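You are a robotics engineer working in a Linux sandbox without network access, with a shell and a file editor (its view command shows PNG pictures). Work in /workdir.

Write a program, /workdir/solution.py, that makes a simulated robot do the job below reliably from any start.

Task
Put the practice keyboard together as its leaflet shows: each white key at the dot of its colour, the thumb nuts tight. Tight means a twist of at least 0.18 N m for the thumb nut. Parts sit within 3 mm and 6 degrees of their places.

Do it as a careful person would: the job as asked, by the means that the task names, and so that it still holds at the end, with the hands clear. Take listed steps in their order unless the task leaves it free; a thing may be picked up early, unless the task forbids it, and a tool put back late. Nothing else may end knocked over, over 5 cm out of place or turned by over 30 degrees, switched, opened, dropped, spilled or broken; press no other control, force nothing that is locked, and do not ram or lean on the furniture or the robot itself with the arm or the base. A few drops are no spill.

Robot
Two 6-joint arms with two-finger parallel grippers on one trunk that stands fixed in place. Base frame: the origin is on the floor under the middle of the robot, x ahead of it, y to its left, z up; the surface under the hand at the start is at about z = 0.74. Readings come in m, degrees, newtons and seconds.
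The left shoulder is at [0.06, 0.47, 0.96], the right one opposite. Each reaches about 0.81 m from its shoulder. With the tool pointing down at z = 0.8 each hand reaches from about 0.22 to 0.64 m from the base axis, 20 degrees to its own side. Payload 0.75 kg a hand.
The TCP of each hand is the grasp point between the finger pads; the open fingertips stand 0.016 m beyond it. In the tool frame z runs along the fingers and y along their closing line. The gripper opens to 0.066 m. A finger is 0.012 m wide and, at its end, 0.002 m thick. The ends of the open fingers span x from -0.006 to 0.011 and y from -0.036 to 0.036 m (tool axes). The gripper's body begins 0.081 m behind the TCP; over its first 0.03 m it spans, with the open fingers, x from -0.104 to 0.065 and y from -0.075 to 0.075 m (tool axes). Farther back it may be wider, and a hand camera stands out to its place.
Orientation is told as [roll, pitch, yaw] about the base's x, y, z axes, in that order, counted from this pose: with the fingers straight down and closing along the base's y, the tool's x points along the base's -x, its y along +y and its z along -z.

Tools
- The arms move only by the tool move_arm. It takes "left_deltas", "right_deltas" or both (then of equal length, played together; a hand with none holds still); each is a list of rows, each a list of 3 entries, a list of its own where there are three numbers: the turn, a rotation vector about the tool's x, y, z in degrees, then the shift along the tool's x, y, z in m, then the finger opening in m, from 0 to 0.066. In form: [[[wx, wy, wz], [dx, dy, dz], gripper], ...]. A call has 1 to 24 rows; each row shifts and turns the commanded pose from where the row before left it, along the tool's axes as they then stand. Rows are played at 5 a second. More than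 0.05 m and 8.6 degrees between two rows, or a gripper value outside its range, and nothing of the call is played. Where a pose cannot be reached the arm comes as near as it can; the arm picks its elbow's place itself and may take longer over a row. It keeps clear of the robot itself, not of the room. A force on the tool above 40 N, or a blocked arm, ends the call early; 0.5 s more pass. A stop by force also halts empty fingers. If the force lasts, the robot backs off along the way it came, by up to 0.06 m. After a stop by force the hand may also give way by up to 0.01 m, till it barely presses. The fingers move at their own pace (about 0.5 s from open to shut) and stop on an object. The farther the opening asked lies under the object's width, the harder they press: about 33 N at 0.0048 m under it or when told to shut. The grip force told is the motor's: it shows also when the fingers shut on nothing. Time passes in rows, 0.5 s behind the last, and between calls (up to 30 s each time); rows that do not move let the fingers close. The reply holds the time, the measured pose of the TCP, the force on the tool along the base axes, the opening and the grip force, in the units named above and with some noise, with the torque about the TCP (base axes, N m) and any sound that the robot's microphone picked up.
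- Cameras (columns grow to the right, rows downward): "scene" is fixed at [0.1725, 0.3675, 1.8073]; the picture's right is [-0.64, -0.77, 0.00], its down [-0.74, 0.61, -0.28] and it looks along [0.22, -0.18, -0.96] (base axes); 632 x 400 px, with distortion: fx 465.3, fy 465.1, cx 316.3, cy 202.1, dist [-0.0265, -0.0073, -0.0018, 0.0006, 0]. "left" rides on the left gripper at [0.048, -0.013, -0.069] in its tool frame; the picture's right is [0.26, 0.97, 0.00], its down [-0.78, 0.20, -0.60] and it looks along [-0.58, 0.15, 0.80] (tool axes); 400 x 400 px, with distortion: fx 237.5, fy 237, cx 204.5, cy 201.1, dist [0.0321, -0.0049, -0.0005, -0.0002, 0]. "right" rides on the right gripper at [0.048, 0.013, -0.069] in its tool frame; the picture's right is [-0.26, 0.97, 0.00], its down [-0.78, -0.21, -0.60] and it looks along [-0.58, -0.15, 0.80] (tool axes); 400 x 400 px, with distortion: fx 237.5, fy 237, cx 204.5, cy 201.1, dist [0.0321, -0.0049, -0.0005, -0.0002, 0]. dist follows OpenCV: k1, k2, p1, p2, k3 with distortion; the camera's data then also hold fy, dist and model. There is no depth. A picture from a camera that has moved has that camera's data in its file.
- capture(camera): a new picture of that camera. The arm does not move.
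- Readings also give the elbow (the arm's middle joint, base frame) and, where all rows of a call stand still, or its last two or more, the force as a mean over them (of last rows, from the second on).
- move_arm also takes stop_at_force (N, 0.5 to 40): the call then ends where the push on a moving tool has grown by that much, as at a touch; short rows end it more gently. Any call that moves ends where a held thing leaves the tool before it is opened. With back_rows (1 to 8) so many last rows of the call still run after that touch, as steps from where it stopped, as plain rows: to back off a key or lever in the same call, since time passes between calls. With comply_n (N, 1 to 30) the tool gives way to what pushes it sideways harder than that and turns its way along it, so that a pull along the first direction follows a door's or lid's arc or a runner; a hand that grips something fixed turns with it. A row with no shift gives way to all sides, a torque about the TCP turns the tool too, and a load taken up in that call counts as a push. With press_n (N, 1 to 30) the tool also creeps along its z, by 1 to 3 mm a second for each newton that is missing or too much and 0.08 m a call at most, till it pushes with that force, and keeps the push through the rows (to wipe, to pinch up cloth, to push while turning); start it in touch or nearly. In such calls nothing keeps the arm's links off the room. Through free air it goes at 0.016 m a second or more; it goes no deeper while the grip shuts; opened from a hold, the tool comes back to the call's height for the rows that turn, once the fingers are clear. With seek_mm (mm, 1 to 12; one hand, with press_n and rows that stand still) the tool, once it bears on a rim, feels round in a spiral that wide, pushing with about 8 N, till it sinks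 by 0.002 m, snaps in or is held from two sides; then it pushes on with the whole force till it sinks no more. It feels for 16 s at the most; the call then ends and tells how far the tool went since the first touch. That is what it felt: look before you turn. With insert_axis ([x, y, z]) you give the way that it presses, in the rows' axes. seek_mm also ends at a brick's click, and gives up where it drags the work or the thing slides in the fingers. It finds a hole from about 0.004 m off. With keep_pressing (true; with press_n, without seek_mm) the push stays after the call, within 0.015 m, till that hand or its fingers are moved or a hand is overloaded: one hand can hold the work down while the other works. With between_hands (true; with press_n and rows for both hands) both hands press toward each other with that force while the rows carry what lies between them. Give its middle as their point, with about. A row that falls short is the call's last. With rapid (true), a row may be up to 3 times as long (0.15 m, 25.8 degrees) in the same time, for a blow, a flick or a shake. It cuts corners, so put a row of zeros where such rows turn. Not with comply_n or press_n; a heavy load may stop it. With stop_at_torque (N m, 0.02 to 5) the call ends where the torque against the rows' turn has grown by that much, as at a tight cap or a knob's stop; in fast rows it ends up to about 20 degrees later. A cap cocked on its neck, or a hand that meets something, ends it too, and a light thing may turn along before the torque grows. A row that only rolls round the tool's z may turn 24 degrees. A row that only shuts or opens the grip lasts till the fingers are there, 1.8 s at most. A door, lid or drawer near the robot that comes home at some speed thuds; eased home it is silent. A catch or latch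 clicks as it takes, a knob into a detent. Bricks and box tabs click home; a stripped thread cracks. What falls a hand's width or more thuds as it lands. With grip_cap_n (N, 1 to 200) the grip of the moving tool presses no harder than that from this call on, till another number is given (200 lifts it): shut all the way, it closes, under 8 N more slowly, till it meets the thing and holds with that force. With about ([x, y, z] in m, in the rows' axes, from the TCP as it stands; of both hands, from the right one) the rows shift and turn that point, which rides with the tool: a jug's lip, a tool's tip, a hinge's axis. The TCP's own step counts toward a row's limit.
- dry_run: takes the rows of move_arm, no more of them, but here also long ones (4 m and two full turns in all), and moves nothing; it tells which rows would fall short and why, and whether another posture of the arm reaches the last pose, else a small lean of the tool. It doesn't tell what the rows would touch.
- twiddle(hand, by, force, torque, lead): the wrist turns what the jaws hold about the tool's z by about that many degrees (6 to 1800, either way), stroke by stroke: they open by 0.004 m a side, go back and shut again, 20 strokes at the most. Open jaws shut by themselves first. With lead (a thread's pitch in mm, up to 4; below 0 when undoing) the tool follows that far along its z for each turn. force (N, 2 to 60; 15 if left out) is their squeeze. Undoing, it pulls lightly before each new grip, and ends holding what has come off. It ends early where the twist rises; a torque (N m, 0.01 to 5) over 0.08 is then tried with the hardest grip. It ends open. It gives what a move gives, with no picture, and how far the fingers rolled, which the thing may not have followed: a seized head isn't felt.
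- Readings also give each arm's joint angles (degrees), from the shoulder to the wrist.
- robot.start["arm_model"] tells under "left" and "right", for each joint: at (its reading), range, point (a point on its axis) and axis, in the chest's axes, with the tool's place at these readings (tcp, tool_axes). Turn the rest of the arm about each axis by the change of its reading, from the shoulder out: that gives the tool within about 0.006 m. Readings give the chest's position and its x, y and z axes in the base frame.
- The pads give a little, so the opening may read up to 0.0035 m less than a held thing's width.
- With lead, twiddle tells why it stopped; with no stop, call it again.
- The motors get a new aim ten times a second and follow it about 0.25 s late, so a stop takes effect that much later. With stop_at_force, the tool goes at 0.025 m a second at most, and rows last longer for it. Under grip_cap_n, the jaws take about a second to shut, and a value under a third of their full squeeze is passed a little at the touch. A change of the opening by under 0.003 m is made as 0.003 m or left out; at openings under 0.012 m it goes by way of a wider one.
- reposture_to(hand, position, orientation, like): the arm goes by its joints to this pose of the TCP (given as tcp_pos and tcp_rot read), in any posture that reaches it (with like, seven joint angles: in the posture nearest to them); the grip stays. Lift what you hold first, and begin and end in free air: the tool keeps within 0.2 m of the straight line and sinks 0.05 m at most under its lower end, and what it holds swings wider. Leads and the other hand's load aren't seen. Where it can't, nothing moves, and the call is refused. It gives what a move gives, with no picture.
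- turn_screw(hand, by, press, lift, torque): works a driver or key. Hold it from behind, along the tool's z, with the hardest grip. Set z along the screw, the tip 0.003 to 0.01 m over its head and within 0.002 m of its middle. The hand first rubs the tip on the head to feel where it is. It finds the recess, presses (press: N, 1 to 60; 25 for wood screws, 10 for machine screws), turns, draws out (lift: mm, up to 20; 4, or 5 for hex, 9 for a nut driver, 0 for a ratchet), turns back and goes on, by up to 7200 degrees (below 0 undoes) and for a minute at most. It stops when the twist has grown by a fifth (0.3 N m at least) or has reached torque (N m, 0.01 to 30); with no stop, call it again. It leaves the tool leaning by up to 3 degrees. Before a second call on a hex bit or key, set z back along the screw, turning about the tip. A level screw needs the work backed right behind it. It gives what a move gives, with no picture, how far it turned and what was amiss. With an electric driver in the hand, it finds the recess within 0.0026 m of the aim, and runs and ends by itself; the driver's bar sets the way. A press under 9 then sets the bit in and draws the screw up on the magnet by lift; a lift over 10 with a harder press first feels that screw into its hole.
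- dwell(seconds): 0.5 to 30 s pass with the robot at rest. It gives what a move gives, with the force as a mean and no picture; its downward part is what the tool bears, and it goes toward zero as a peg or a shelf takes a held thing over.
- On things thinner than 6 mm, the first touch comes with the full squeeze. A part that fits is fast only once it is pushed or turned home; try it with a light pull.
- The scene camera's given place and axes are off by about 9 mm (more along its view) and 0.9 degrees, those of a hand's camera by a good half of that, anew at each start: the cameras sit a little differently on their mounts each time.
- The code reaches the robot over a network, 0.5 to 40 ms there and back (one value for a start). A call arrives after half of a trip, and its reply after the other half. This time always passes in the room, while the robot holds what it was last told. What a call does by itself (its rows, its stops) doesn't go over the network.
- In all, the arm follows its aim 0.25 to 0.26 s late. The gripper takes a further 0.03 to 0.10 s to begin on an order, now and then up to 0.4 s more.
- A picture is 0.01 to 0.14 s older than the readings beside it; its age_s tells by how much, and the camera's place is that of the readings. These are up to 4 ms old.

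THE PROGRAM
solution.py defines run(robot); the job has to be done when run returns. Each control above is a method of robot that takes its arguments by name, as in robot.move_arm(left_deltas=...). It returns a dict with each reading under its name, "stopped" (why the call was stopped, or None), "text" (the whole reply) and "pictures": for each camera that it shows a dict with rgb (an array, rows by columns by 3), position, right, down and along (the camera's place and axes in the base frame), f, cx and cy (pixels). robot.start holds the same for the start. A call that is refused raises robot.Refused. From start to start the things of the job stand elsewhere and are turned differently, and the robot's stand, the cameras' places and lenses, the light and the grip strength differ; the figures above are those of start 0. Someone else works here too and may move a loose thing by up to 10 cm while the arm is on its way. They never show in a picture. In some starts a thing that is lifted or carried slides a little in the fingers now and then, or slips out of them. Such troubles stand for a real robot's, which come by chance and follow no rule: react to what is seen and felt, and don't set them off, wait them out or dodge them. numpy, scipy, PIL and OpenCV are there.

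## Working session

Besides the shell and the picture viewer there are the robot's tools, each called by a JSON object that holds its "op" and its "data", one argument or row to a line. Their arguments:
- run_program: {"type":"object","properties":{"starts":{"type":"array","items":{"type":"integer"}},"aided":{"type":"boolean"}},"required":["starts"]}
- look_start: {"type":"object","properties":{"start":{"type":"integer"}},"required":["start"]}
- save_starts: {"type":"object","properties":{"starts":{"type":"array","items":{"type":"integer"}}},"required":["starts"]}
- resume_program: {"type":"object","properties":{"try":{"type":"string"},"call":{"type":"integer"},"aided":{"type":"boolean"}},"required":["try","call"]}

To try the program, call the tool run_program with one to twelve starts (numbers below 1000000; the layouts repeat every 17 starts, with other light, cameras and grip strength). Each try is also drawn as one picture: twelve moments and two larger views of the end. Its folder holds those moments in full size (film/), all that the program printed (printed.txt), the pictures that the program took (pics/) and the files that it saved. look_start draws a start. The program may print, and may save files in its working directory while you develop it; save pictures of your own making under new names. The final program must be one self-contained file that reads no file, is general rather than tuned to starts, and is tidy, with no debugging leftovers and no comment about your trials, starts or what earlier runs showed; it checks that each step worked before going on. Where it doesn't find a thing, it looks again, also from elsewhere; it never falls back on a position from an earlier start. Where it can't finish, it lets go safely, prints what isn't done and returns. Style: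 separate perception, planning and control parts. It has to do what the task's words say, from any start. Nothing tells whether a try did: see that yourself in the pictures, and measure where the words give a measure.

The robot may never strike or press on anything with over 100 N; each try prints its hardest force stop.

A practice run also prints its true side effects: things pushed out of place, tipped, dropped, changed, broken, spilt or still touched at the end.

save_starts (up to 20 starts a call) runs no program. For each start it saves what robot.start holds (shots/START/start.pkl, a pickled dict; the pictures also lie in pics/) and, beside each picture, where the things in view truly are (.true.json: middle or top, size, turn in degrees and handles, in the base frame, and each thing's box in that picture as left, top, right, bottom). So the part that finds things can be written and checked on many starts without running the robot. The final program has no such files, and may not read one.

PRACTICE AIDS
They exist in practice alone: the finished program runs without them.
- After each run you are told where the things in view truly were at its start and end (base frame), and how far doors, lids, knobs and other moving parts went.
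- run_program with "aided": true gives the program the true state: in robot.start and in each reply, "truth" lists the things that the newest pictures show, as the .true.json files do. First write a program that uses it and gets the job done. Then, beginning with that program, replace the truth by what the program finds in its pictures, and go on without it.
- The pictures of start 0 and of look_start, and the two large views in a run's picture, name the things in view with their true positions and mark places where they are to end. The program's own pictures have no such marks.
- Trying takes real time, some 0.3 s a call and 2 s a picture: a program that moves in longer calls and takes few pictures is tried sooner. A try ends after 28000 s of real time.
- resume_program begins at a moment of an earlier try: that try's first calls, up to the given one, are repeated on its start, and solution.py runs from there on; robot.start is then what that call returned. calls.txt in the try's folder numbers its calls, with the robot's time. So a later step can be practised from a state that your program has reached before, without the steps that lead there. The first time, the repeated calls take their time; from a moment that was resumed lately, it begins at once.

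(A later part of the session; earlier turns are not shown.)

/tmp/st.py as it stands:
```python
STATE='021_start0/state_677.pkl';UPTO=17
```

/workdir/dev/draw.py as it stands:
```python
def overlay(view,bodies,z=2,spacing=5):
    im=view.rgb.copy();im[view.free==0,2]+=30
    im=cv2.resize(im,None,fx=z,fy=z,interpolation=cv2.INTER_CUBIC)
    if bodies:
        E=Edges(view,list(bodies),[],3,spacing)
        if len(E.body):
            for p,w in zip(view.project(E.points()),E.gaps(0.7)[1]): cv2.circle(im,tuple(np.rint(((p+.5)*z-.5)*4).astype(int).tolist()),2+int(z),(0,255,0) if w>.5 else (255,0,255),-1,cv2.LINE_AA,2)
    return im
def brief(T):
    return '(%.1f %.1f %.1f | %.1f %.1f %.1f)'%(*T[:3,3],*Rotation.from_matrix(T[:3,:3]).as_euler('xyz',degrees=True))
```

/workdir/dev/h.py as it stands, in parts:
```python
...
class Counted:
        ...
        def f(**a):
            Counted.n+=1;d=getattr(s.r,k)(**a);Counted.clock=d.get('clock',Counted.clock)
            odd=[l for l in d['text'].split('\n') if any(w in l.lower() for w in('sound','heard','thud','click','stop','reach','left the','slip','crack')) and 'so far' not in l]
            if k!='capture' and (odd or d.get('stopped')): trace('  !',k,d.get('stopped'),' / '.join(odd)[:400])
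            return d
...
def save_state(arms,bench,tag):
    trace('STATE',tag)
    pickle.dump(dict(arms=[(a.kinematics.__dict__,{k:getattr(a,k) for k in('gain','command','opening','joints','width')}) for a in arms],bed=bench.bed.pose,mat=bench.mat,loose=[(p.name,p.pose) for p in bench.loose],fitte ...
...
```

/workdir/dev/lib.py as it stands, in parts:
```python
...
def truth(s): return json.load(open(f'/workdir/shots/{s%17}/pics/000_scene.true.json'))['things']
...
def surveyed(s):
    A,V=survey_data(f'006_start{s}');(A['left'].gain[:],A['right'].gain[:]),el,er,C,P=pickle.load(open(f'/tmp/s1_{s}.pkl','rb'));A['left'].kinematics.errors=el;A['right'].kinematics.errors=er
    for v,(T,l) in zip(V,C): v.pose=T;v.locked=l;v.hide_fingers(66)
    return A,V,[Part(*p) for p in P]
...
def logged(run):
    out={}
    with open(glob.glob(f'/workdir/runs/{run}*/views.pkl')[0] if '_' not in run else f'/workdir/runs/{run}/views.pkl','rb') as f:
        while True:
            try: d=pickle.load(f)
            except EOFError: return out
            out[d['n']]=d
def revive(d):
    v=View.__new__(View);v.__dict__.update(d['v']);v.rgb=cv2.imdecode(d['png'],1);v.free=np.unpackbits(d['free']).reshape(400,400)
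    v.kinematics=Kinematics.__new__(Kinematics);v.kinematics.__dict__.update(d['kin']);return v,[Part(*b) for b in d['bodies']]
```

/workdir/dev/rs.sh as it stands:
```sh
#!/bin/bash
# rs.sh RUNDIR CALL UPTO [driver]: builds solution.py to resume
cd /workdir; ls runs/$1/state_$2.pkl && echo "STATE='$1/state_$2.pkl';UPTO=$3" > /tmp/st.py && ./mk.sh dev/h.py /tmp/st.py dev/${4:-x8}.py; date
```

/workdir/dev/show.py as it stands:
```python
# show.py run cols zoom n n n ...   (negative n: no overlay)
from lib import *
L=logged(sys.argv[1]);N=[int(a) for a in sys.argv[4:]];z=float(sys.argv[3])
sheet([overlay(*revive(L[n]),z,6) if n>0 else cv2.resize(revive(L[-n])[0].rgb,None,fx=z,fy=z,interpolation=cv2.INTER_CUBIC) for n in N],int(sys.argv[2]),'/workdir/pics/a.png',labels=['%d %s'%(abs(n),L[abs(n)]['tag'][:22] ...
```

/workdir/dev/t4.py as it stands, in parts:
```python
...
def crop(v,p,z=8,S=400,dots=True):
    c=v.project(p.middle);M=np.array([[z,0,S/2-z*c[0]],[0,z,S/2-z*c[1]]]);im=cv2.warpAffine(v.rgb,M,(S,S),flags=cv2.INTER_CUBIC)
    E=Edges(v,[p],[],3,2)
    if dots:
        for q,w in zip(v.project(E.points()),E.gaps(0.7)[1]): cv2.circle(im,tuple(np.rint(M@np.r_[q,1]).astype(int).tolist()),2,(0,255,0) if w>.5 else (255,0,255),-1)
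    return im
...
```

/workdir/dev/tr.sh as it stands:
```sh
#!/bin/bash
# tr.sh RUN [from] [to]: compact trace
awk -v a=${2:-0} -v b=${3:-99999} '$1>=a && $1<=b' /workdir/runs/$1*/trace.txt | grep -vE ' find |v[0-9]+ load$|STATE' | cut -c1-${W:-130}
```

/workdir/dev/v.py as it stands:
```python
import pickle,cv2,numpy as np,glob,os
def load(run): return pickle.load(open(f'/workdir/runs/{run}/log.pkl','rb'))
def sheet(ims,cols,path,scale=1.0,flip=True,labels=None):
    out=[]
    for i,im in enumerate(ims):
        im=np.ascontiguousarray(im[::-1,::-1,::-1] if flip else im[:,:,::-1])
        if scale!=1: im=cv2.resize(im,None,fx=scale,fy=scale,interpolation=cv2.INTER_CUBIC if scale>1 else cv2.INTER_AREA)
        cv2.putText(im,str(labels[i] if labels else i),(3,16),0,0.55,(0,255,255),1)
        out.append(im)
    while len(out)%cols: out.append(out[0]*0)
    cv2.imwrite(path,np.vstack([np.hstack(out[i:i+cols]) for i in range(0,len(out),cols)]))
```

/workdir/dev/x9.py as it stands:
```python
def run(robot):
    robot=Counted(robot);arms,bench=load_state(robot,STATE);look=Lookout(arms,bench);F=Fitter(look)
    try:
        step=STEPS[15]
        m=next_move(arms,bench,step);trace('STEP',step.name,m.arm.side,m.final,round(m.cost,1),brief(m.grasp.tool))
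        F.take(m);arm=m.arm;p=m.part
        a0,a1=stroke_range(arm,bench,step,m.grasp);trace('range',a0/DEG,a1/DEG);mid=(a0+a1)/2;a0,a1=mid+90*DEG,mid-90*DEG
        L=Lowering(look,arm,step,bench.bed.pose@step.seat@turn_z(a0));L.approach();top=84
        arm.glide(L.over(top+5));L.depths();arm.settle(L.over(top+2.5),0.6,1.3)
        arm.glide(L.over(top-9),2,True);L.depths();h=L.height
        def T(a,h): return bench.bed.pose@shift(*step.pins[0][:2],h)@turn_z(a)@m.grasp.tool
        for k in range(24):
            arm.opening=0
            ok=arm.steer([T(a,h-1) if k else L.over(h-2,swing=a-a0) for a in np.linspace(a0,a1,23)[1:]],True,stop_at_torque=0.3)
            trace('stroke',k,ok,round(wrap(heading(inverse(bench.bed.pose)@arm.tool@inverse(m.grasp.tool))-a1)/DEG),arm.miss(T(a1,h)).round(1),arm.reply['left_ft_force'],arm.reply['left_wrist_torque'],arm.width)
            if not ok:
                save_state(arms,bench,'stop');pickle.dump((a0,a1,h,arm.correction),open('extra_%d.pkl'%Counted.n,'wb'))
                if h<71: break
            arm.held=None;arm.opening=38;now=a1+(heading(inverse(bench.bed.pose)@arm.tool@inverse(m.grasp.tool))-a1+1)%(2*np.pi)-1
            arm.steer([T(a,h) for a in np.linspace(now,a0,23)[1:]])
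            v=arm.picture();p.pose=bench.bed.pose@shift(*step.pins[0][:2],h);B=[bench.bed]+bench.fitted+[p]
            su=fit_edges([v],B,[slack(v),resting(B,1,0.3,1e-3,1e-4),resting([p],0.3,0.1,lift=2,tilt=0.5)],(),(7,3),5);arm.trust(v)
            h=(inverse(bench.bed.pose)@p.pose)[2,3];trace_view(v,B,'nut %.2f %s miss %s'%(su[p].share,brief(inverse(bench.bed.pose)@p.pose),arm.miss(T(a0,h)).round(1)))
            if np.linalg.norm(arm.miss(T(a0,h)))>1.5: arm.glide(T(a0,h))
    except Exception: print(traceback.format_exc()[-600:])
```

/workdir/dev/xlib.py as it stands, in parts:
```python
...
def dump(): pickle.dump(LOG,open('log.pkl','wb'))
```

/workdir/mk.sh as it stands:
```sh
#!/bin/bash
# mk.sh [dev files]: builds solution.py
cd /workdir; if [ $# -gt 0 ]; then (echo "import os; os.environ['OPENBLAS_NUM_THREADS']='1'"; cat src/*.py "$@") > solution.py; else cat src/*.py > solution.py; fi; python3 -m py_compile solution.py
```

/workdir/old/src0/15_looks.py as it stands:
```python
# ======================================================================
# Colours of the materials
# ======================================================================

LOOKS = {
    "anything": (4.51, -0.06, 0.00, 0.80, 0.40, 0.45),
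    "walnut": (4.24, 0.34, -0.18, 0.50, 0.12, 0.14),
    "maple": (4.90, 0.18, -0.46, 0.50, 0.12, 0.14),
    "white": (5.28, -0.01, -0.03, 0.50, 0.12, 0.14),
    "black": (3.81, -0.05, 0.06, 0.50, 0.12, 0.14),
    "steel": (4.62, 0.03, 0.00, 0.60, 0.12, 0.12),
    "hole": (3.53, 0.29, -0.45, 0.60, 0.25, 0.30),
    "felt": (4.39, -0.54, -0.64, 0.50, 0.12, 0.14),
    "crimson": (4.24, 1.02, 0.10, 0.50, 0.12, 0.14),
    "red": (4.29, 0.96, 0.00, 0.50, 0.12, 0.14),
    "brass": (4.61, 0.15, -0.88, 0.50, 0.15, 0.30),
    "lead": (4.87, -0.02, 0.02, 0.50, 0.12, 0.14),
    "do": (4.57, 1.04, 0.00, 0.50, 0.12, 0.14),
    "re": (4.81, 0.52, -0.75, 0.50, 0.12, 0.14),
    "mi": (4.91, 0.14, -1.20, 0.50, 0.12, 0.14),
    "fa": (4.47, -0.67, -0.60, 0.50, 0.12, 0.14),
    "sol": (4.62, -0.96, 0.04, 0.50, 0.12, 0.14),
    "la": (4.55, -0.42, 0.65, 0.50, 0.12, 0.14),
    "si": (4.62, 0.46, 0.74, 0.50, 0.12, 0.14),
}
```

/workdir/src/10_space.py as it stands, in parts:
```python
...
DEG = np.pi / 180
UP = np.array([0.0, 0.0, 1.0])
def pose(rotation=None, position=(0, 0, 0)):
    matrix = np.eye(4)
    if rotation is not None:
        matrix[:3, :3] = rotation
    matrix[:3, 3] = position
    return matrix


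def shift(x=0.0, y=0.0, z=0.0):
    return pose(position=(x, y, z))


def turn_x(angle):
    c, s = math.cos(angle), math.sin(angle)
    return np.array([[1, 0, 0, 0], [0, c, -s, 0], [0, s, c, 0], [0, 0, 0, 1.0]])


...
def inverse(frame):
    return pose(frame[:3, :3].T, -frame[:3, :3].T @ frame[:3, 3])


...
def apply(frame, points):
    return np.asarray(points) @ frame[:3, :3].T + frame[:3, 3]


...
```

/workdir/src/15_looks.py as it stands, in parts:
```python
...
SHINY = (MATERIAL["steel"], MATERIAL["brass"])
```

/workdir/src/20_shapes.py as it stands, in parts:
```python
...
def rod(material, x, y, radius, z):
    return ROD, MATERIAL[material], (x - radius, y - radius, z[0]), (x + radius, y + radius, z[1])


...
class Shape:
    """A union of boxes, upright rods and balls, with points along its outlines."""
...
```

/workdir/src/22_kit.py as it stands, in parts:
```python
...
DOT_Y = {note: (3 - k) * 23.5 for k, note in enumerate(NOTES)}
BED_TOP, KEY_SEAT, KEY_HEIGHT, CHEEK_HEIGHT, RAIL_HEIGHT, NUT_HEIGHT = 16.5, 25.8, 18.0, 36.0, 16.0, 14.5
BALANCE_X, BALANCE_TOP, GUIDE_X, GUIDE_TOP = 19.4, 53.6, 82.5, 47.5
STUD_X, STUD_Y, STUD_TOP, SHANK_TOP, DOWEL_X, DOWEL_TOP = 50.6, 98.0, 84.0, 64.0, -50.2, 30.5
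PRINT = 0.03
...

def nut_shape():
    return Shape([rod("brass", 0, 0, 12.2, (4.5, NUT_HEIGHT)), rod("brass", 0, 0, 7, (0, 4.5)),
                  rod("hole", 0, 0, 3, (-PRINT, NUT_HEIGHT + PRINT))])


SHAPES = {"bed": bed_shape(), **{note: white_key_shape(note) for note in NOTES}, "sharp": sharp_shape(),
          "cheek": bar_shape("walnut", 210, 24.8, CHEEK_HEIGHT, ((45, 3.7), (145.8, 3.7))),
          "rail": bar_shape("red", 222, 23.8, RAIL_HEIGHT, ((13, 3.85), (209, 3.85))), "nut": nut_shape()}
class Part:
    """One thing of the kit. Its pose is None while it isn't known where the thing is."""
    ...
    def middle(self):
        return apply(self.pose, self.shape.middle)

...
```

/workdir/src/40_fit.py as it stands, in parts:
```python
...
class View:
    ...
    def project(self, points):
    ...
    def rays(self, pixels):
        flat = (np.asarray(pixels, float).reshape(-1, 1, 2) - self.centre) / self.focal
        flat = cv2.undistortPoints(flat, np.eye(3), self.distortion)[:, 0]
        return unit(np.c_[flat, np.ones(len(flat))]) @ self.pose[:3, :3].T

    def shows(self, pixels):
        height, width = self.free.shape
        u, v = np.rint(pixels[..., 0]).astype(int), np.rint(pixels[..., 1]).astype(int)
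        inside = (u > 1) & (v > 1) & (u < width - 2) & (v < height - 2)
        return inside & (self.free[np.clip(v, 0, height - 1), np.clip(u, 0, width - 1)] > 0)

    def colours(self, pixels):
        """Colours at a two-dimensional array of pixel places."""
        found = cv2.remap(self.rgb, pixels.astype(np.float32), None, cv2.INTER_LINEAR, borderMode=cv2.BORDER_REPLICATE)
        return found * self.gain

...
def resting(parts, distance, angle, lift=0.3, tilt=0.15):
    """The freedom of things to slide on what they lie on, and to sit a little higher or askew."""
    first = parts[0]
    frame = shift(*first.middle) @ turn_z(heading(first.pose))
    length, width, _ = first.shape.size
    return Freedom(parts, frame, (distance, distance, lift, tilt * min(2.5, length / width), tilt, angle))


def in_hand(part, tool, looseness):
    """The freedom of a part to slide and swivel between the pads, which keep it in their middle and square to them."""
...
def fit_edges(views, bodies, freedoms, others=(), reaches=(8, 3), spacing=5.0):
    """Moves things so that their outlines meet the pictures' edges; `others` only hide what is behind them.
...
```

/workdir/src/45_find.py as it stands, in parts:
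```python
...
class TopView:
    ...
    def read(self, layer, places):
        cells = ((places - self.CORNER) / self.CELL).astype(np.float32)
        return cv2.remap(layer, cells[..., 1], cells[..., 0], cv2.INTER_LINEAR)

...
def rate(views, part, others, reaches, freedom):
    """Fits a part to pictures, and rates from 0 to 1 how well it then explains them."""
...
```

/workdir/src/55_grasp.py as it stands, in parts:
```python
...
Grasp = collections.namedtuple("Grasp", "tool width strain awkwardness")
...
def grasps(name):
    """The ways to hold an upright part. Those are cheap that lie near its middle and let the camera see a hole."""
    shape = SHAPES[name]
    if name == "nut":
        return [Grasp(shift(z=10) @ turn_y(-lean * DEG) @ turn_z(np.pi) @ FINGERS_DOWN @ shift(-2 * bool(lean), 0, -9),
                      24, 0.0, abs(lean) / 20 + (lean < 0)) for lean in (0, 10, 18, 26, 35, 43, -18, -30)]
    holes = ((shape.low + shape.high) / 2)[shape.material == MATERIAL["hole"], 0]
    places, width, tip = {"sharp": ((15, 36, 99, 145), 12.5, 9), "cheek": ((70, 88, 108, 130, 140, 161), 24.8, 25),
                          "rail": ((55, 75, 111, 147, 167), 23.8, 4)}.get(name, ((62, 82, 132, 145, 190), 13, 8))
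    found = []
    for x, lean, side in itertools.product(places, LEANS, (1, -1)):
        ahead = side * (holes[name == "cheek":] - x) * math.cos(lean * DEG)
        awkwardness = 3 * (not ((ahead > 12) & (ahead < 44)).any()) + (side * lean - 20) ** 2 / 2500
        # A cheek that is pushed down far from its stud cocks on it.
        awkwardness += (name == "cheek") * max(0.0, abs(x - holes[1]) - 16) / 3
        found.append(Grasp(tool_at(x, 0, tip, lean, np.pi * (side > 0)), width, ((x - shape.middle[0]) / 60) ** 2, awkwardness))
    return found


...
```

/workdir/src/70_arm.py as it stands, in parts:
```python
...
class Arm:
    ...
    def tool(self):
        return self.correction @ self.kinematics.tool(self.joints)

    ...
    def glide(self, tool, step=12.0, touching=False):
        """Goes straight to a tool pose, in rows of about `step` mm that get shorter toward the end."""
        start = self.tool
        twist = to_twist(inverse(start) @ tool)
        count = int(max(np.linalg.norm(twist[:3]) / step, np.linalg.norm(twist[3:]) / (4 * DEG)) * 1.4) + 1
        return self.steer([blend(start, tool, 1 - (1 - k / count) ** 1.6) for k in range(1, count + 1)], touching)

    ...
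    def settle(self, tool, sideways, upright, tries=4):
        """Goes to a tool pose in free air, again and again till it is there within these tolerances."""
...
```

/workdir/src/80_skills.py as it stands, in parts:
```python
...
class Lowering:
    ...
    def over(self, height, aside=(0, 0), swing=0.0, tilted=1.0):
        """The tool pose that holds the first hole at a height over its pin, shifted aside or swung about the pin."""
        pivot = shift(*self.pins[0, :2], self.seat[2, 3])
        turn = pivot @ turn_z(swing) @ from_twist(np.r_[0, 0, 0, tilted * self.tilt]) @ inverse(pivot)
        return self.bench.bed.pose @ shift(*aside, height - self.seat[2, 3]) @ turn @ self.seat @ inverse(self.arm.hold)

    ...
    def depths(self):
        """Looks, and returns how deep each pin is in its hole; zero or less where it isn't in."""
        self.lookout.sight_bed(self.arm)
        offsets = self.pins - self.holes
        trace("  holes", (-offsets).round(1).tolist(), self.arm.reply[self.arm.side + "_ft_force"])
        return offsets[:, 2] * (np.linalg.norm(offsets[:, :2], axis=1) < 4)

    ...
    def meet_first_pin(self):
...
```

View /workdir/pics/a.png

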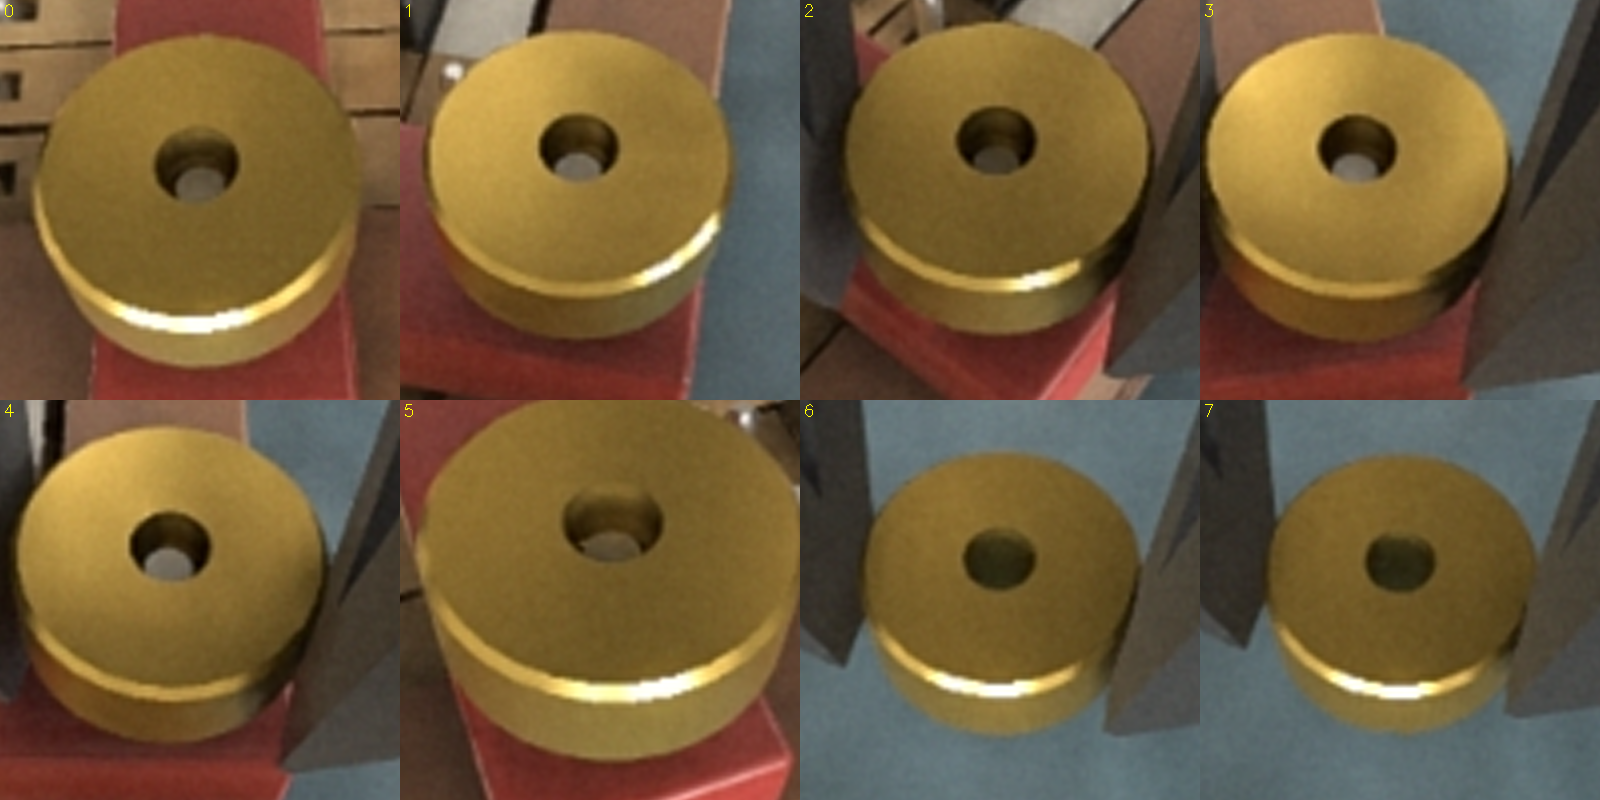

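```bash
cd /workdir/dev; cat > t5.py <<'EOF'
from lib import *
from scipy.optimize import least_squares
A=logged('022');B=logged('023')
items=[(A,15,(197,164)),(A,16,(179,148)),(A,17,(196,141)),(A,18,(158,149)),(A,19,(170,147)),(A,20,(213,122)),(A,2,(200,160)),(B,2,(200,163))]
D=[]
ang=np.arange(0,360,6)*DEG;U=np.c_[np.cos(ang),np.sin(ang)];t=np.linspace(0,2*np.pi,200);C=np.c_[np.cos(t),np.sin(t),0*t]
def support(v,T,rings):
    P=np.vstack([v.project(apply(T,C*r+UP*z)) for r,z in rings]);k=(P@U.T).argmax(0);return P[k]
def rings(p): R,c,h,rh=p;return [(R-c,0),(R,-c),(R,-h+c),(R-c,-h)],[(rh,0)]
p=np.array([12.2,0.8,10,3.]);X=[]
for L,n,px in items:
    v,b=revive(L[n]);q=[q for q in b if q.name=='nut' and q.pose[2,3]>780][0]
    c=v.project(q.middle)+(np.array(px)-200)/4;ray=v.rays([c])[0];o=v.pose[:3,3];z=q.pose[2,3]+14.5
    D.append((v,b[0]));X.append(o+ray*(z-o[2])/ray[2])
X=np.array(X)
for it in range(4):
    obs=[]
    for (v,_),x in zip(D,X):
        o=[]
        for rg in rings(p):
            P=support(v,shift(*x),rg);offs=np.arange(-3.5,3.6,.25) if it<2 else np.arange(-2,2.1,.25);prof=cv2.GaussianBlur(v.colours(P[:,None]+offs[:,None]*U[:,None]),(5,1),1.5)
            g=np.linalg.norm(prof[:,2:]-prof[:,:-2],axis=2);k=g.argmax(1);o.append(((P*U).sum(1)+offs[1:-1][k],g.max(1)>5))
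        obs.append(o)
    def res(z):
        out=[]
        for (v,_),x,o in zip(D,z[3:].reshape(-1,3),obs):
            for rg,(m,w) in zip(rings(np.r_[12.2,z[:3]]),o): out.append(((support(v,shift(*x),rg)*U).sum(1)-m)*w)
        return np.concatenate(out)
    r=least_squares(res,np.r_[p[1:],X.ravel()],loss='cauchy',f_scale=.4);p[1:]=r.x[:3];X=r.x[3:].reshape(-1,3);print(p,np.median(np.abs(r.fun)))
for (v,b),x in zip(D,X):
    o=v.pose[:3,3]
    if b.name=='bed': print([apply(inverse(b.pose),o+(x-o)*R/12.2).round(1) for R in(12,12.2,12.5)])
EOF
python3 t5.py
```

```text
[12.2   2.7  13.74  3.73] 0.0
[12.2   4.33 16.47  4.32] 0.0
[12.2   4.57 16.62  4.5 ] 0.0
[12.2   4.31 15.62  4.52] 0.0
[array([ 50.3, 106.1,  91.6]), array([ 50.4, 105.7,  90.5]), array([ 50.5, 105. ,  88.9])]
[array([59.7, 99. , 96.9]), array([59.2, 98.9, 96. ]), array([58.5, 98.9, 94.5])]
[array([ 57.1, 103.6,  97.8]), array([ 56.7, 103.3,  96.9]), array([ 56.1, 102.9,  95.5])]
[array([57.4, 98.5, 89.4]), array([56.9, 98.8, 88.3]), array([56.1, 99.2, 86.7])]
[array([60.4, 97.1, 98. ]), array([60. , 97.2, 97.1]), array([59.3, 97.3, 95.7])]
[array([ 53.3, 106.8,  96.1]), array([ 53.2, 106.4,  95.4]), array([ 53. , 105.8,  94.3])]
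```

```bash
cd /workdir/dev; sed -i 's|+(np.array(px)-200)/4|-(np.array(px)-200)/4|; s|g.max(1)>5|g.max(1)>2.5|' t5.py; python3 t5.py
```

```text
[12.2   0.56 10.12  3.16] 0.20959534870171126
[12.2   0.57 10.06  3.16] 0.22960229684625233
[12.2   0.65  9.92  3.15] 0.22523536804553146
[12.2   0.63  9.99  3.15] 0.23562021859297033
[array([ 49.6, 100.6,  93.5]), array([ 49.7, 100.1,  92.4]), array([49.9, 99.3, 90.9])]
[array([50.5, 95.2, 92.6]), array([49.9, 95.1, 91.6]), array([48.9, 95. , 90.1])]
[array([49.7, 96.6, 92.7]), array([49.2, 96.2, 91.6]), array([48.5, 95.6, 90.1])]
[array([50.4, 93.8, 92.6]), array([49.8, 94. , 91.6]), array([48.8, 94.2, 90. ])]
[array([50.6, 94.6, 92.3]), array([50. , 94.6, 91.3]), array([49. , 94.7, 89.8])]
[array([48.8, 97.5, 91.7]), array([48.6, 96.9, 90.9]), array([48.3, 96.1, 89.8])]
```

```bash
cd /workdir; python3 - <<'EOF'
import re
s=open('src/22_kit.py').read()
old=s[s.index('def nut_shape'):s.index('SHAPES = ')]
new='''def nut_shape():
    return Shape([rod("brass", 0, 0, 12, (4.8, NUT_HEIGHT - 0.6)), rod("brass", 0, 0, 11.4, (4.2, NUT_HEIGHT)),
                  rod("brass", 0, 0, 7.2, (0, 4.2)), rod("bore", 0, 0, 3.1, (-PRINT, NUT_HEIGHT + PRINT))])


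'''
s=s.replace(old,new).replace('36.0, 16.0, 14.5','36.0, 16.0, 14.0')
open('src/22_kit.py','w').write(s)
s=open('src/15_looks.py').read()
s=s.replace('''    "felt":''','''    "bore": (3.30, 0.35, -0.55, 0.50, 0.40, 0.30),
    "felt":''')
open('src/15_looks.py','w').write(s)
EOF
cd dev; cat > t6.py <<'EOF'
from lib import *
from t4 import crop
for s in (0,1,2,4,7,11):
    A,V,P=surveyed(s);bed=P[0]
    for p in P:
        if p.name=='nut':
            vs=[v for v in V if v.shows(v.project(p.middle[None]))[0] and np.linalg.norm(v.pose[:3,3]-p.middle)<330]
            p.pose=shift(*p.middle[:2],bed.pose[2,3]);f=resting([p],5,1,5,0.01);r=rate(vs,p,[q for q in P if q is not p],(5,3,3),f)
            print(s,len(vs),round(r,2),(p.pose[2,3]-bed.pose[2,3]).round(1),f.doubt[:3])
B=logged('023');v,b=revive(B[9]);ray=v.rays([[400-293,400-311]])[0];o=v.pose[:3,3];ims=[]
SH=SHINY
for H,rc in((4.2,7.2),(5,7.2),(6,7.2),(4.2,8)):
    SHAPES['nut']=Shape([rod("brass",0,0,12,(4.8,13.4)),rod("brass",0,0,11.4,(4.2,14)),rod("brass",0,0,rc,(4.2-H,4.2)),rod("bore",0,0,3.1,(4.2-H-PRINT,14.03))])
    p=Part('nut',shift(*(o+ray*(749+60-o[2])/ray[2]))@shift(z=7)@turn_x(np.pi));SHINY=SH
    for k in range(3): r=rate([v],p,[],(12,7,3),resting([p],5,1,5,15))
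    print(r,brief(p.pose));SHINY=();ims.append(crop(v,p,5))
sheet(ims,4,'/workdir/pics/a.png')
EOF
python3 t6.py
```

```text
0 2 0.79 5.7 [0.72 0.77 1.84]
0 4 0.73 2.1 [0.63 0.57 1.1 ]
1 2 0.74 5.0 [0.74 0.83 2.03]
1 10 0.73 1.9 [0.36 0.38 0.7 ]
2 3 0.66 3.2 [0.63 0.63 1.32]
2 5 0.7 2.0 [0.52 0.51 0.86]
4 2 0.77 2.5 [0.74 0.95 1.53]
4 2 0.78 4.0 [0.72 0.92 2.01]
7 3 0.74 2.0 [0.7  0.71 1.15]
7 3 0.75 3.1 [0.61 0.88 1.26]
11 2 0.7 5.5 [0.79 0.81 1.82]
11 3 0.7 0.9 [0.69 0.81 1.53]
0.49587804878289743 (511.7 259.8 819.1 | -177.1 -9.9 0.2)
0.4868951905263553 (511.4 260.0 819.4 | -178.2 -10.9 0.2)
0.5422568856050299 (516.2 260.2 814.0 | -178.7 3.1 -0.7)
0.4961134191009571 (511.7 259.8 819.1 | -177.1 -9.9 0.2)
```

View /workdir/pics/a.png

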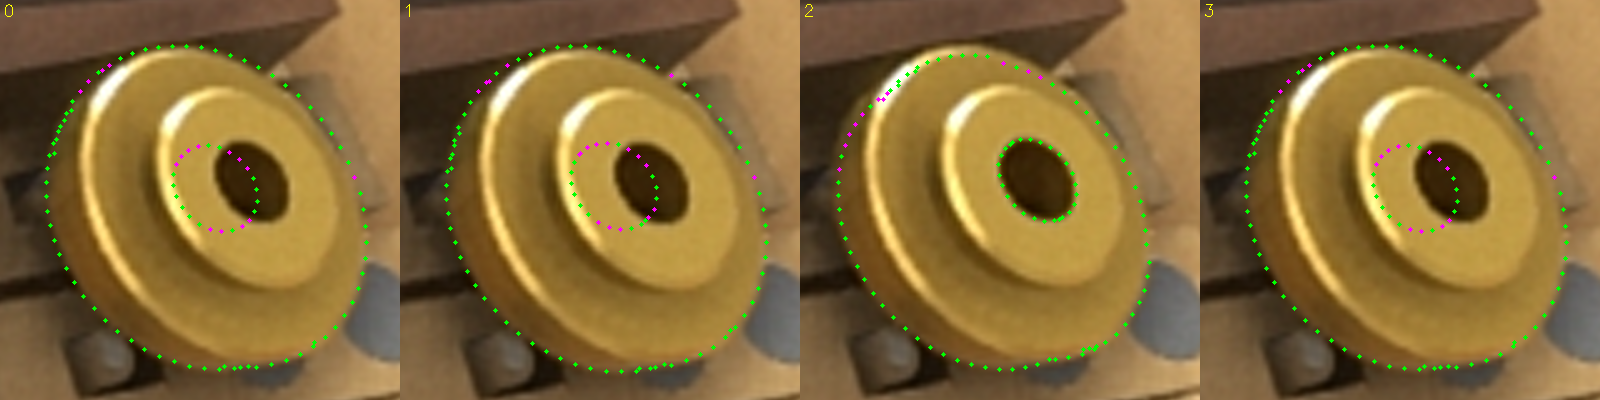

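```bash
cd /workdir; python3 - <<'EOF'
s=open('src/22_kit.py').read()
s=s.replace('(4.8, NUT_HEIGHT - 0.6)','(6.7, NUT_HEIGHT - 0.6)').replace('11.4, (4.2,','11.4, (6.1,').replace('7.2, (0, 4.2)','7.5, (0, 6.1)').replace('36.0, 16.0, 14.0','36.0, 16.0, 16.0')
open('src/22_kit.py','w').write(s)
s=open('src/55_grasp.py').read()
s=s.replace('Grasp(shift(z=10) @','Grasp(shift(z=11) @')
open('src/55_grasp.py','w').write(s)
EOF
cd dev; cat > t6.py <<'EOF'
from lib import *
for run,N in(('022',(2,3,5,7,9,11,13)),('023',(2,3,5,7))):
    L=logged(run)
    for n in N:
        v,b=revive(L[n]);p=b[0];tool=v.pose@inverse(v.kinematics.mount)
        if n==2: h=inverse(tool)@p.pose@shift(z=-1.5);h[:3,:3]=(turn_x(np.pi))[:3,:3]
        p.pose=tool@h;f=in_hand(p,tool,1.5);s=fit_edges([v],[p],[f],reaches=(12,6,3),spacing=4)[p]
        print(run,n,round(s.share,2),s.count,brief(inverse(tool)@p.pose),f.doubt/[1,1,1,DEG,DEG,DEG])
EOF
python3 t6.py
```

```text
022 2 0.89 58 (0.4 -1.0 19.5 | -180.0 -1.1 0.0) [0.26 0.12 0.44 0.39 1.4  0.7 ]
022 3 0.82 58 (0.4 -1.0 19.4 | 180.0 -1.3 0.0) [0.27 0.12 0.45 0.39 1.46 0.7 ]
022 5 0.77 58 (0.4 -0.9 19.7 | 180.0 -0.9 0.0) [0.28 0.13 0.47 0.39 1.51 0.7 ]
022 7 0.78 60 (0.2 -1.0 19.7 | 180.0 -1.2 0.0) [0.3  0.12 0.49 0.39 1.48 0.7 ]
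022 9 0.8 57 (0.3 -1.0 19.7 | 180.0 -1.0 0.0) [0.29 0.13 0.48 0.39 1.48 0.7 ]
022 11 0.8 58 (0.5 -1.0 19.5 | 180.0 -0.6 0.0) [0.28 0.12 0.47 0.39 1.49 0.7 ]
022 13 0.82 61 (0.0 -0.9 19.8 | 179.9 -3.1 0.0) [0.28 0.12 0.45 0.39 1.44 0.7 ]
023 2 0.87 59 (0.7 -1.0 22.3 | 180.0 -1.3 0.0) [0.24 0.11 0.45 0.39 1.46 0.7 ]
023 3 0.83 59 (0.5 -1.0 22.6 | 179.9 -1.3 0.0) [0.26 0.13 0.47 0.39 1.48 0.7 ]
023 5 0.81 59 (0.5 -1.0 22.5 | 180.0 -1.7 0.0) [0.28 0.13 0.49 0.39 1.5  0.7 ]
023 7 0.75 62 (0.7 -1.0 22.3 | 179.9 0.3 0.0) [0.29 0.12 0.52 0.39 1.58 0.7 ]
```

```bash
cd /workdir; python3 - <<'EOF'
s=open('dev/x9.py').read()
s=s.replace("""        arm.glide(L.over(top+5));L.depths();arm.settle(L.over(top+2.5),0.6,1.3)
        arm.glide(L.over(top-9),2,True);L.depths();h=L.height
""","""        L.meet_first_pin()
        arm.glide(L.over(top-10),2,True);L.depths();h=L.height
""").replace("range(24)","range(30)").replace("            if not ok:\n","            if arm.width<10: break\n            if not ok:\n")
s=s.replace("arm.glide(T(a0,h))\n","arm.glide(T(a0,h))\n            save_state(arms,bench,'open');pickle.dump((a0,a1,h,arm.correction),open('extra_%d.pkl'%Counted.n,'wb'))\n")
open('dev/x9.py','w').write(s)
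EOF
dev/rs.sh 021_start0 677 17 x9
```

```text
runs/021_start0/state_677.pkl
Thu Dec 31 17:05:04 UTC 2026
```

{"op": "resume_program", "data": {
  "try": "021_start0",
  "call": 677
}}

```text
start 0: the program ran to its end; ended at 1057 s after 65 calls; force stops 0; side effects: octave nut0 is still touched; picture: runs/024_start0/film.png
truly, at the start (base frame, m): key bed middle [0.427, 0.189, 0.791], turned -90.0 degrees; do key middle [0.436, 0.516, 0.758], turned -90.0 degrees; re key middle [0.436, 0.387, 0.758], turned -90.0 degrees; mi key middle [0.435, 0.602, 0.758], turned -90.0 degrees; fa key middle [0.436, 0.344, 0.758], turned -90.0 degrees; sol key middle [0.436, 0.473, 0.758], turned -90.0 degrees; la key middle [0.436, 0.559, 0.758], turned -90.0 degrees; si key middle [0.436, 0.43, 0.758], turned -90.0 degrees; sharp key middle [0.451, 0.037, 0.763], turned -90.0 degrees; sharp key middle [0.451, -0.002, 0.763], turned -90.0 degrees; sharp key middle [0.451, -0.041, 0.763], turned -90.0 degrees; sharp key middle [0.522, -0.08, 0.763], turned -81.0 degrees; sharp key middle [0.451, -0.119, 0.763], turned -90.0 degrees; cheek block middle [0.438, -0.167, 0.767], turned -90.0 degrees; cheek block middle [0.317, -0.216, 0.767], turned -90.0 degrees; key stop rail middle [0.237, 0.36, 0.757], turned 86.0 degrees
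truly, at the end (base frame, m): key bed middle [0.427, 0.193, 0.791], turned -90.0 degrees; do key middle [0.437, 0.263, 0.785], turned -90.0 degrees; re key middle [0.436, 0.24, 0.785], turned -90.0 degrees; mi key middle [0.437, 0.216, 0.785], turned -90.0 degrees; fa key middle [0.436, 0.192, 0.785], turned -91.0 degrees; sol key middle [0.436, 0.169, 0.785], turned -91.0 degrees; la key middle [0.436, 0.145, 0.785], turned -90.0 degrees; si key middle [0.436, 0.122, 0.785], turned -90.0 degrees; sharp key middle [0.461, 0.253, 0.79], turned -91.0 degrees; sharp key middle [0.461, 0.225, 0.79], turned -91.0 degrees; sharp key middle [0.459, 0.184, 0.79], turned -90.0 degrees; sharp key middle [0.46, 0.13, 0.79], turned -91.0 degrees; sharp key middle [0.46, 0.157, 0.79], turned -90.0 degrees; cheek block middle [0.436, 0.095, 0.784], turned -90.0 degrees; cheek block middle [0.437, 0.29, 0.784], turned -91.0 degrees; key stop rail middle [0.476, 0.192, 0.81], turned 90.0 degrees
Traceback (most recent call last):
  File "solution.py", line 1909, in run
    L.meet_first_pin()
    ~~~~~~~~~~~~~~~~^^
  File "solution.py", line 1732, in meet_first_pin
    raise Trouble(f"the {self.part.name} does not find its pin")
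<run_path>.Trouble: the nut does not find its pin
```

```bash
cd /workdir; W=150 dev/tr.sh 024 | grep -v load | head -90
```

```text
677 0s STEP nut left True 1.0 (0.0 0.0 20.0 | 180.0 0.0 -0.0)
679 984s v1 part nut 0.86 [3.5 2.4 2.2]
683 990s gripped 24.1 [-0.4 -0.5  1. ] 33.0
685 992s range 680.0 352.0
690 1000s   holes [[-1.5, -1.2, 4.6]] [1.7, -0.4, 8.9]
695 1004s     step [-1.5  1.2 -3.4] [-1.1, -0.3, 15.9]
696 1005s     step [-1.6  1.2 -5. ] [-2.3, -1.5, 15.8]
697 1006s     step [-1.9  1.2 -6.3] [-4.6, 1.0, 16.8]
700 1008s   holes [[2.4, -1.2, 3.9]] [-4.8, 0.5, 18.9]
702 1009s   holes [[1.6, -0.7, 4.0]] [-6.6, 1.7, 4.0]
707 1015s     step [-0.6 -0.1 -2.9] [0.5, -0.8, 9.4]
708 1018s     step [-0.1 -0.5 -4.4] [1.8, -0.7, 12.7]
709 1021s     step [-0.3 -0.5 -5.8] [3.5, -0.5, 16.0]
712 1023s   holes [[0.3, 0.7, 3.4]] [-2.1, 2.0, 21.5]
714 1024s   holes [[-2.9, 2.4, 3.4]] [-8.9, 4.3, 0.4]
719 1030s     step [-1.8  0.2 -2.2] [0.8, 0.6, 12.9]
720 1033s     step [-2.1  0.4 -3.6] [3.9, -0.5, 14.4]
721 1036s     step [-2.4  0.6 -5. ] [1.9, -0.6, 17.7]
724 1038s   holes [[2.3, -0.6, 3.3]] [-1.9, 2.8, 21.1]
726 1039s   holes [[-0.9, -1.6, 4.1]] [-4.7, 2.0, -3.2]
732 1043s   holes [[0.3, 3.9, 4.5]] [-0.7, -0.2, -6.0]
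737 1049s     step [-2.   0.9 -2. ] [3.6, -1.0, 3.0]
738 1052s     step [-1.9  1.1 -3.4] [2.8, -1.4, 7.1]
739 1054s     step [-1.7  0.6 -4.9] [3.2, -1.8, 7.7]
742 1057s   holes [[2.0, -0.9, 3.1]] [-1.4, 0.0, 17.9]
```

```bash
cd /workdir; W=150 dev/tr.sh 024 | head -22; cut -c1-250 runs/024_start0/moves.txt | awk '$1>=687 && $1<=702' | sed 's/q \[.*miss/miss/'; python3 dev/show.py 024 4 1 1 -4 6 -8 -10 -12 -14 -16
```

```text
677 0s STEP nut left True 1.0 (0.0 0.0 20.0 | 180.0 0.0 -0.0)
679 984s v1 part nut 0.86 [3.5 2.4 2.2]
683 990s gripped 24.1 [-0.4 -0.5  1. ] 33.0
685 992s load nut 0.9 (0.6 -1.1 2.2 | -0.1 -0.7 0.0) 24.1
685 992s range 680.0 352.0
688 999s load nut 0.86 (0.1 -0.0 -0.1 | 0.0 -0.9 -0.0) 24.1
688 999s v4 bed 0.83 48 all 0.80 629 load 0.84 32 [-0.4 -0.6  0.7  0.   0.4  0. ]
690 1000s load nut 0.85 (-0.0 0.0 0.1 | -0.0 0.0 0.0) 24.1
690 1000s v6 bed 0.83 31 all 0.80 600 load 0.84 32 [-0.1 -0.7  0.2 -0.1  0.3 -0. ]
690 1000s   holes [[-1.5, -1.2, 4.6]] [1.7, -0.4, 8.9]
695 1004s     step [-1.5  1.2 -3.4] [-1.1, -0.3, 15.9]
696 1005s     step [-1.6  1.2 -5. ] [-2.3, -1.5, 15.8]
697 1006s     step [-1.9  1.2 -6.3] [-4.6, 1.0, 16.8]
700 1008s load nut 0.84 (-0.1 0.0 -1.6 | -0.1 0.8 -0.0) 24.400000000000002
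700 1008s v8 bed 0.85 32 all 0.81 578 load 0.82 33 [-0.1 -0.5  0.6 -0.   0.3 -0. ]
700 1008s   holes [[2.4, -1.2, 3.9]] [-4.8, 0.5, 18.9]
702 1009s load nut 0.87 (0.0 -0.0 -0.1 | -0.0 0.4 -0.0) 24.1
702 1009s v10 bed 0.85 32 all 0.79 624 load 0.85 33 [-0.1 -0.6  0.6 -0.1  0.2  0.1]
702 1009s   holes [[1.6, -0.7, 4.0]] [-6.6, 1.7, 4.0]
707 1015s     step [-0.6 -0.1 -2.9] [0.5, -0.8, 9.4]
708 1018s     step [-0.1 -0.5 -4.4] [1.8, -0.7, 12.7]
709 1021s     step [-0.3 -0.5 -5.8] [3.5, -0.5, 16.0]
687 l 27  True miss [1.1 0.2 2.1] [11.4, -4.4, -2.5] [0.14, 0.19, -0.04] 24.1
689 l 4  True miss [1.3 0.9 0.8] [1.7, -0.4, 8.9] [0.14, 0.16, 0.0] 24.1
691 l 1  True miss [ 0.9  1.1 -2. ] [1.8, -1.1, 16.8] [0.06, 0.42, 0.0] 24.1
692 l 1  True miss [ 0.8  0.9 -1.9] [-0.3, 0.1, 16.9] [0.11, 0.37, -0.01] 24.1
693 l 1  True miss [ 0.5  0.9 -1.9] [-10.5, 3.8, 8.9] [-0.01, 0.23, -0.01] 24.1
694 l 1  True miss [-0.8  1.1 -1.9] [-7.1, 1.5, 11.7] [0.04, 0.44, 0.01] 24.1
695 l 1 T True miss [-1.3  1.1 -3.4] [-1.1, -0.3, 15.9] [0.11, 0.27, -0.02] 24.1
696 l 1 T True miss [-1.4  1.1 -5. ] [-2.3, -1.5, 15.8] [0.18, 0.32, -0.04] 24.1
697 l 1 T True miss [-1.7  1.1 -6.3] [-4.6, 1.0, 16.8] [0.18, 0.37, -0.04] 24.1
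698 l 5 T True miss [-1.9  1.2 -7.3] [-3.4, 1.0, 18.9] [0.2, 0.35, -0.03] 24.4
699 l 1 T True miss [-2.1  1.1 -9.4] [-4.8, 0.5, 18.9] [0.2, 0.25, -0.05] 24.4
701 l 1  True miss [-1.4  0.4  1.1] [-6.6, 1.7, 4.0] [-0.11, -0.21, 0.0] 24.1
```

View /workdir/pics/a.png

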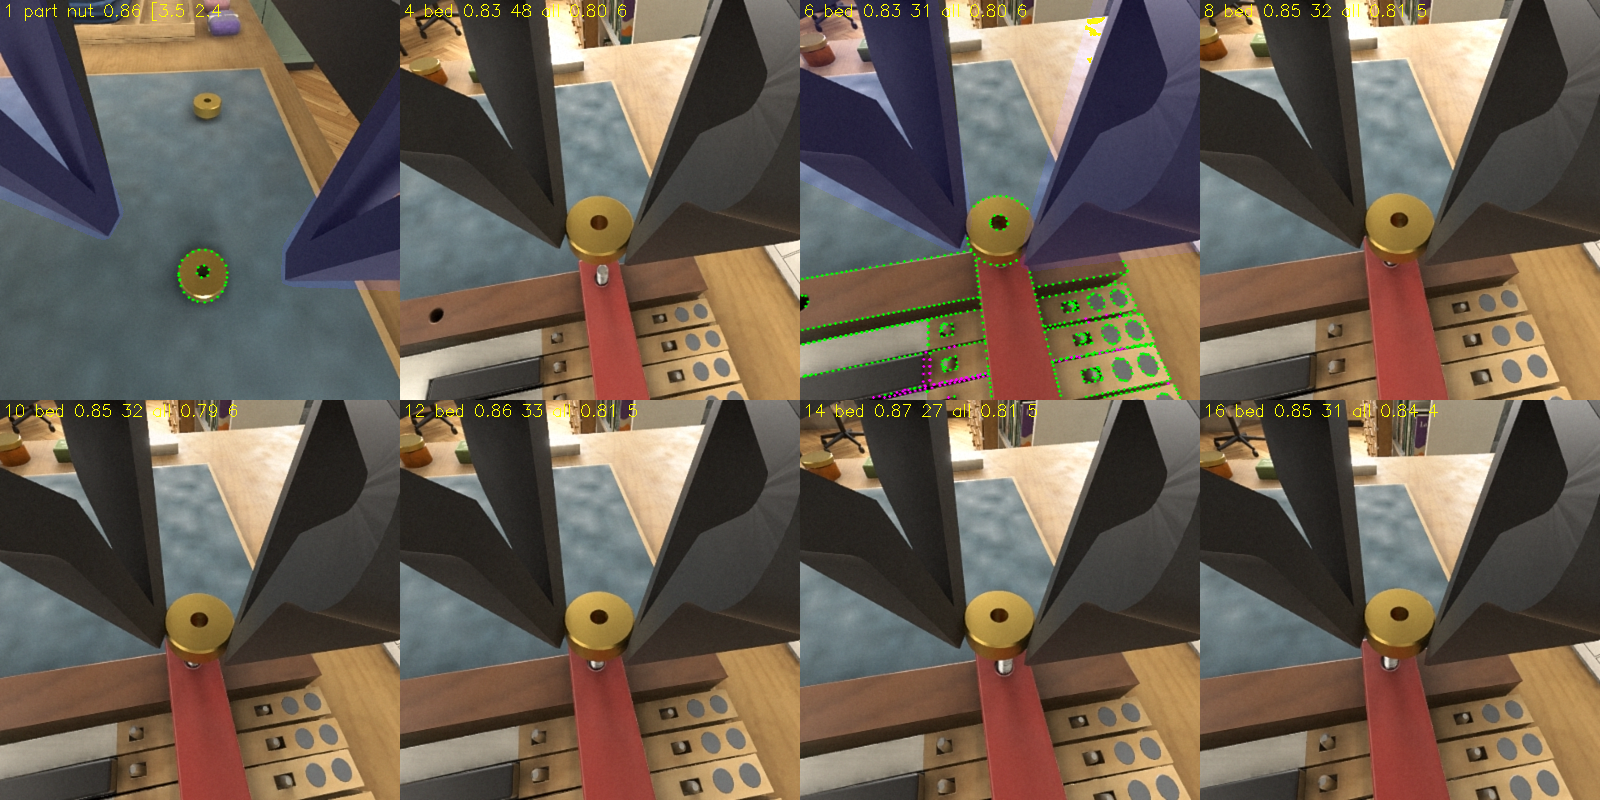

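```bash
cd /workdir/dev; cat > t6.py <<'EOF'
from lib import *
ims=[]
def cr(v,bed,sy,z=10,S=400):
    c=v.project(apply(bed.pose,(STUD_X,sy,74)));M=np.array([[z,0,S/2-z*c[0]],[0,z,S/2-z*c[1]]]);im=cv2.warpAffine(v.rgb,M,(S,S),flags=cv2.INTER_CUBIC)
    t=np.linspace(0,2*np.pi,14)
    for h,col in((68.5,(0,255,255)),(84,(0,255,0)),(88,(255,0,255))):
        for q in v.project(apply(bed.pose,np.c_[STUD_X+3*np.cos(t),sy+3*np.sin(t),h+0*t])): cv2.circle(im,tuple(np.rint(M@np.r_[q,1]).astype(int).tolist()),2,col,-1)
    return im
for run,n in(('024',4),('022',4),('024',14)):
    v,b=revive(logged(run)[n]);ims.append(cr(v,b[0],98))
A,V,P=surveyed(1);bed=P[0];c=[]
for v in V:
    for sy in(98,-98):
        q=apply(bed.pose,(STUD_X,sy,84))
        if v.shows(v.project(q[None]))[0] and v.locked: d=q-v.pose[:3,3];c.append((np.linalg.norm(d)**2/np.linalg.norm(d[:2]),v,sy))
c.sort(key=lambda e:e[0])
for _,v,sy in c[:5]: ims.append(cr(v,bed,sy,6))
sheet(ims,4,'/workdir/pics/a.png');print([t for t in truth(0) if 'bed' in t['name']])
EOF
python3 t6.py
```

```text
[{'name': 'key bed', 'centre': [0.427, 0.189, 0.791], 'size': [0.224, 0.244, 0.085], 'yaw': -90.0, 'tilt': 0, 'foot_top_z': [0.749, 0.834], 'box': [232, 144, 371, 273]}]
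```

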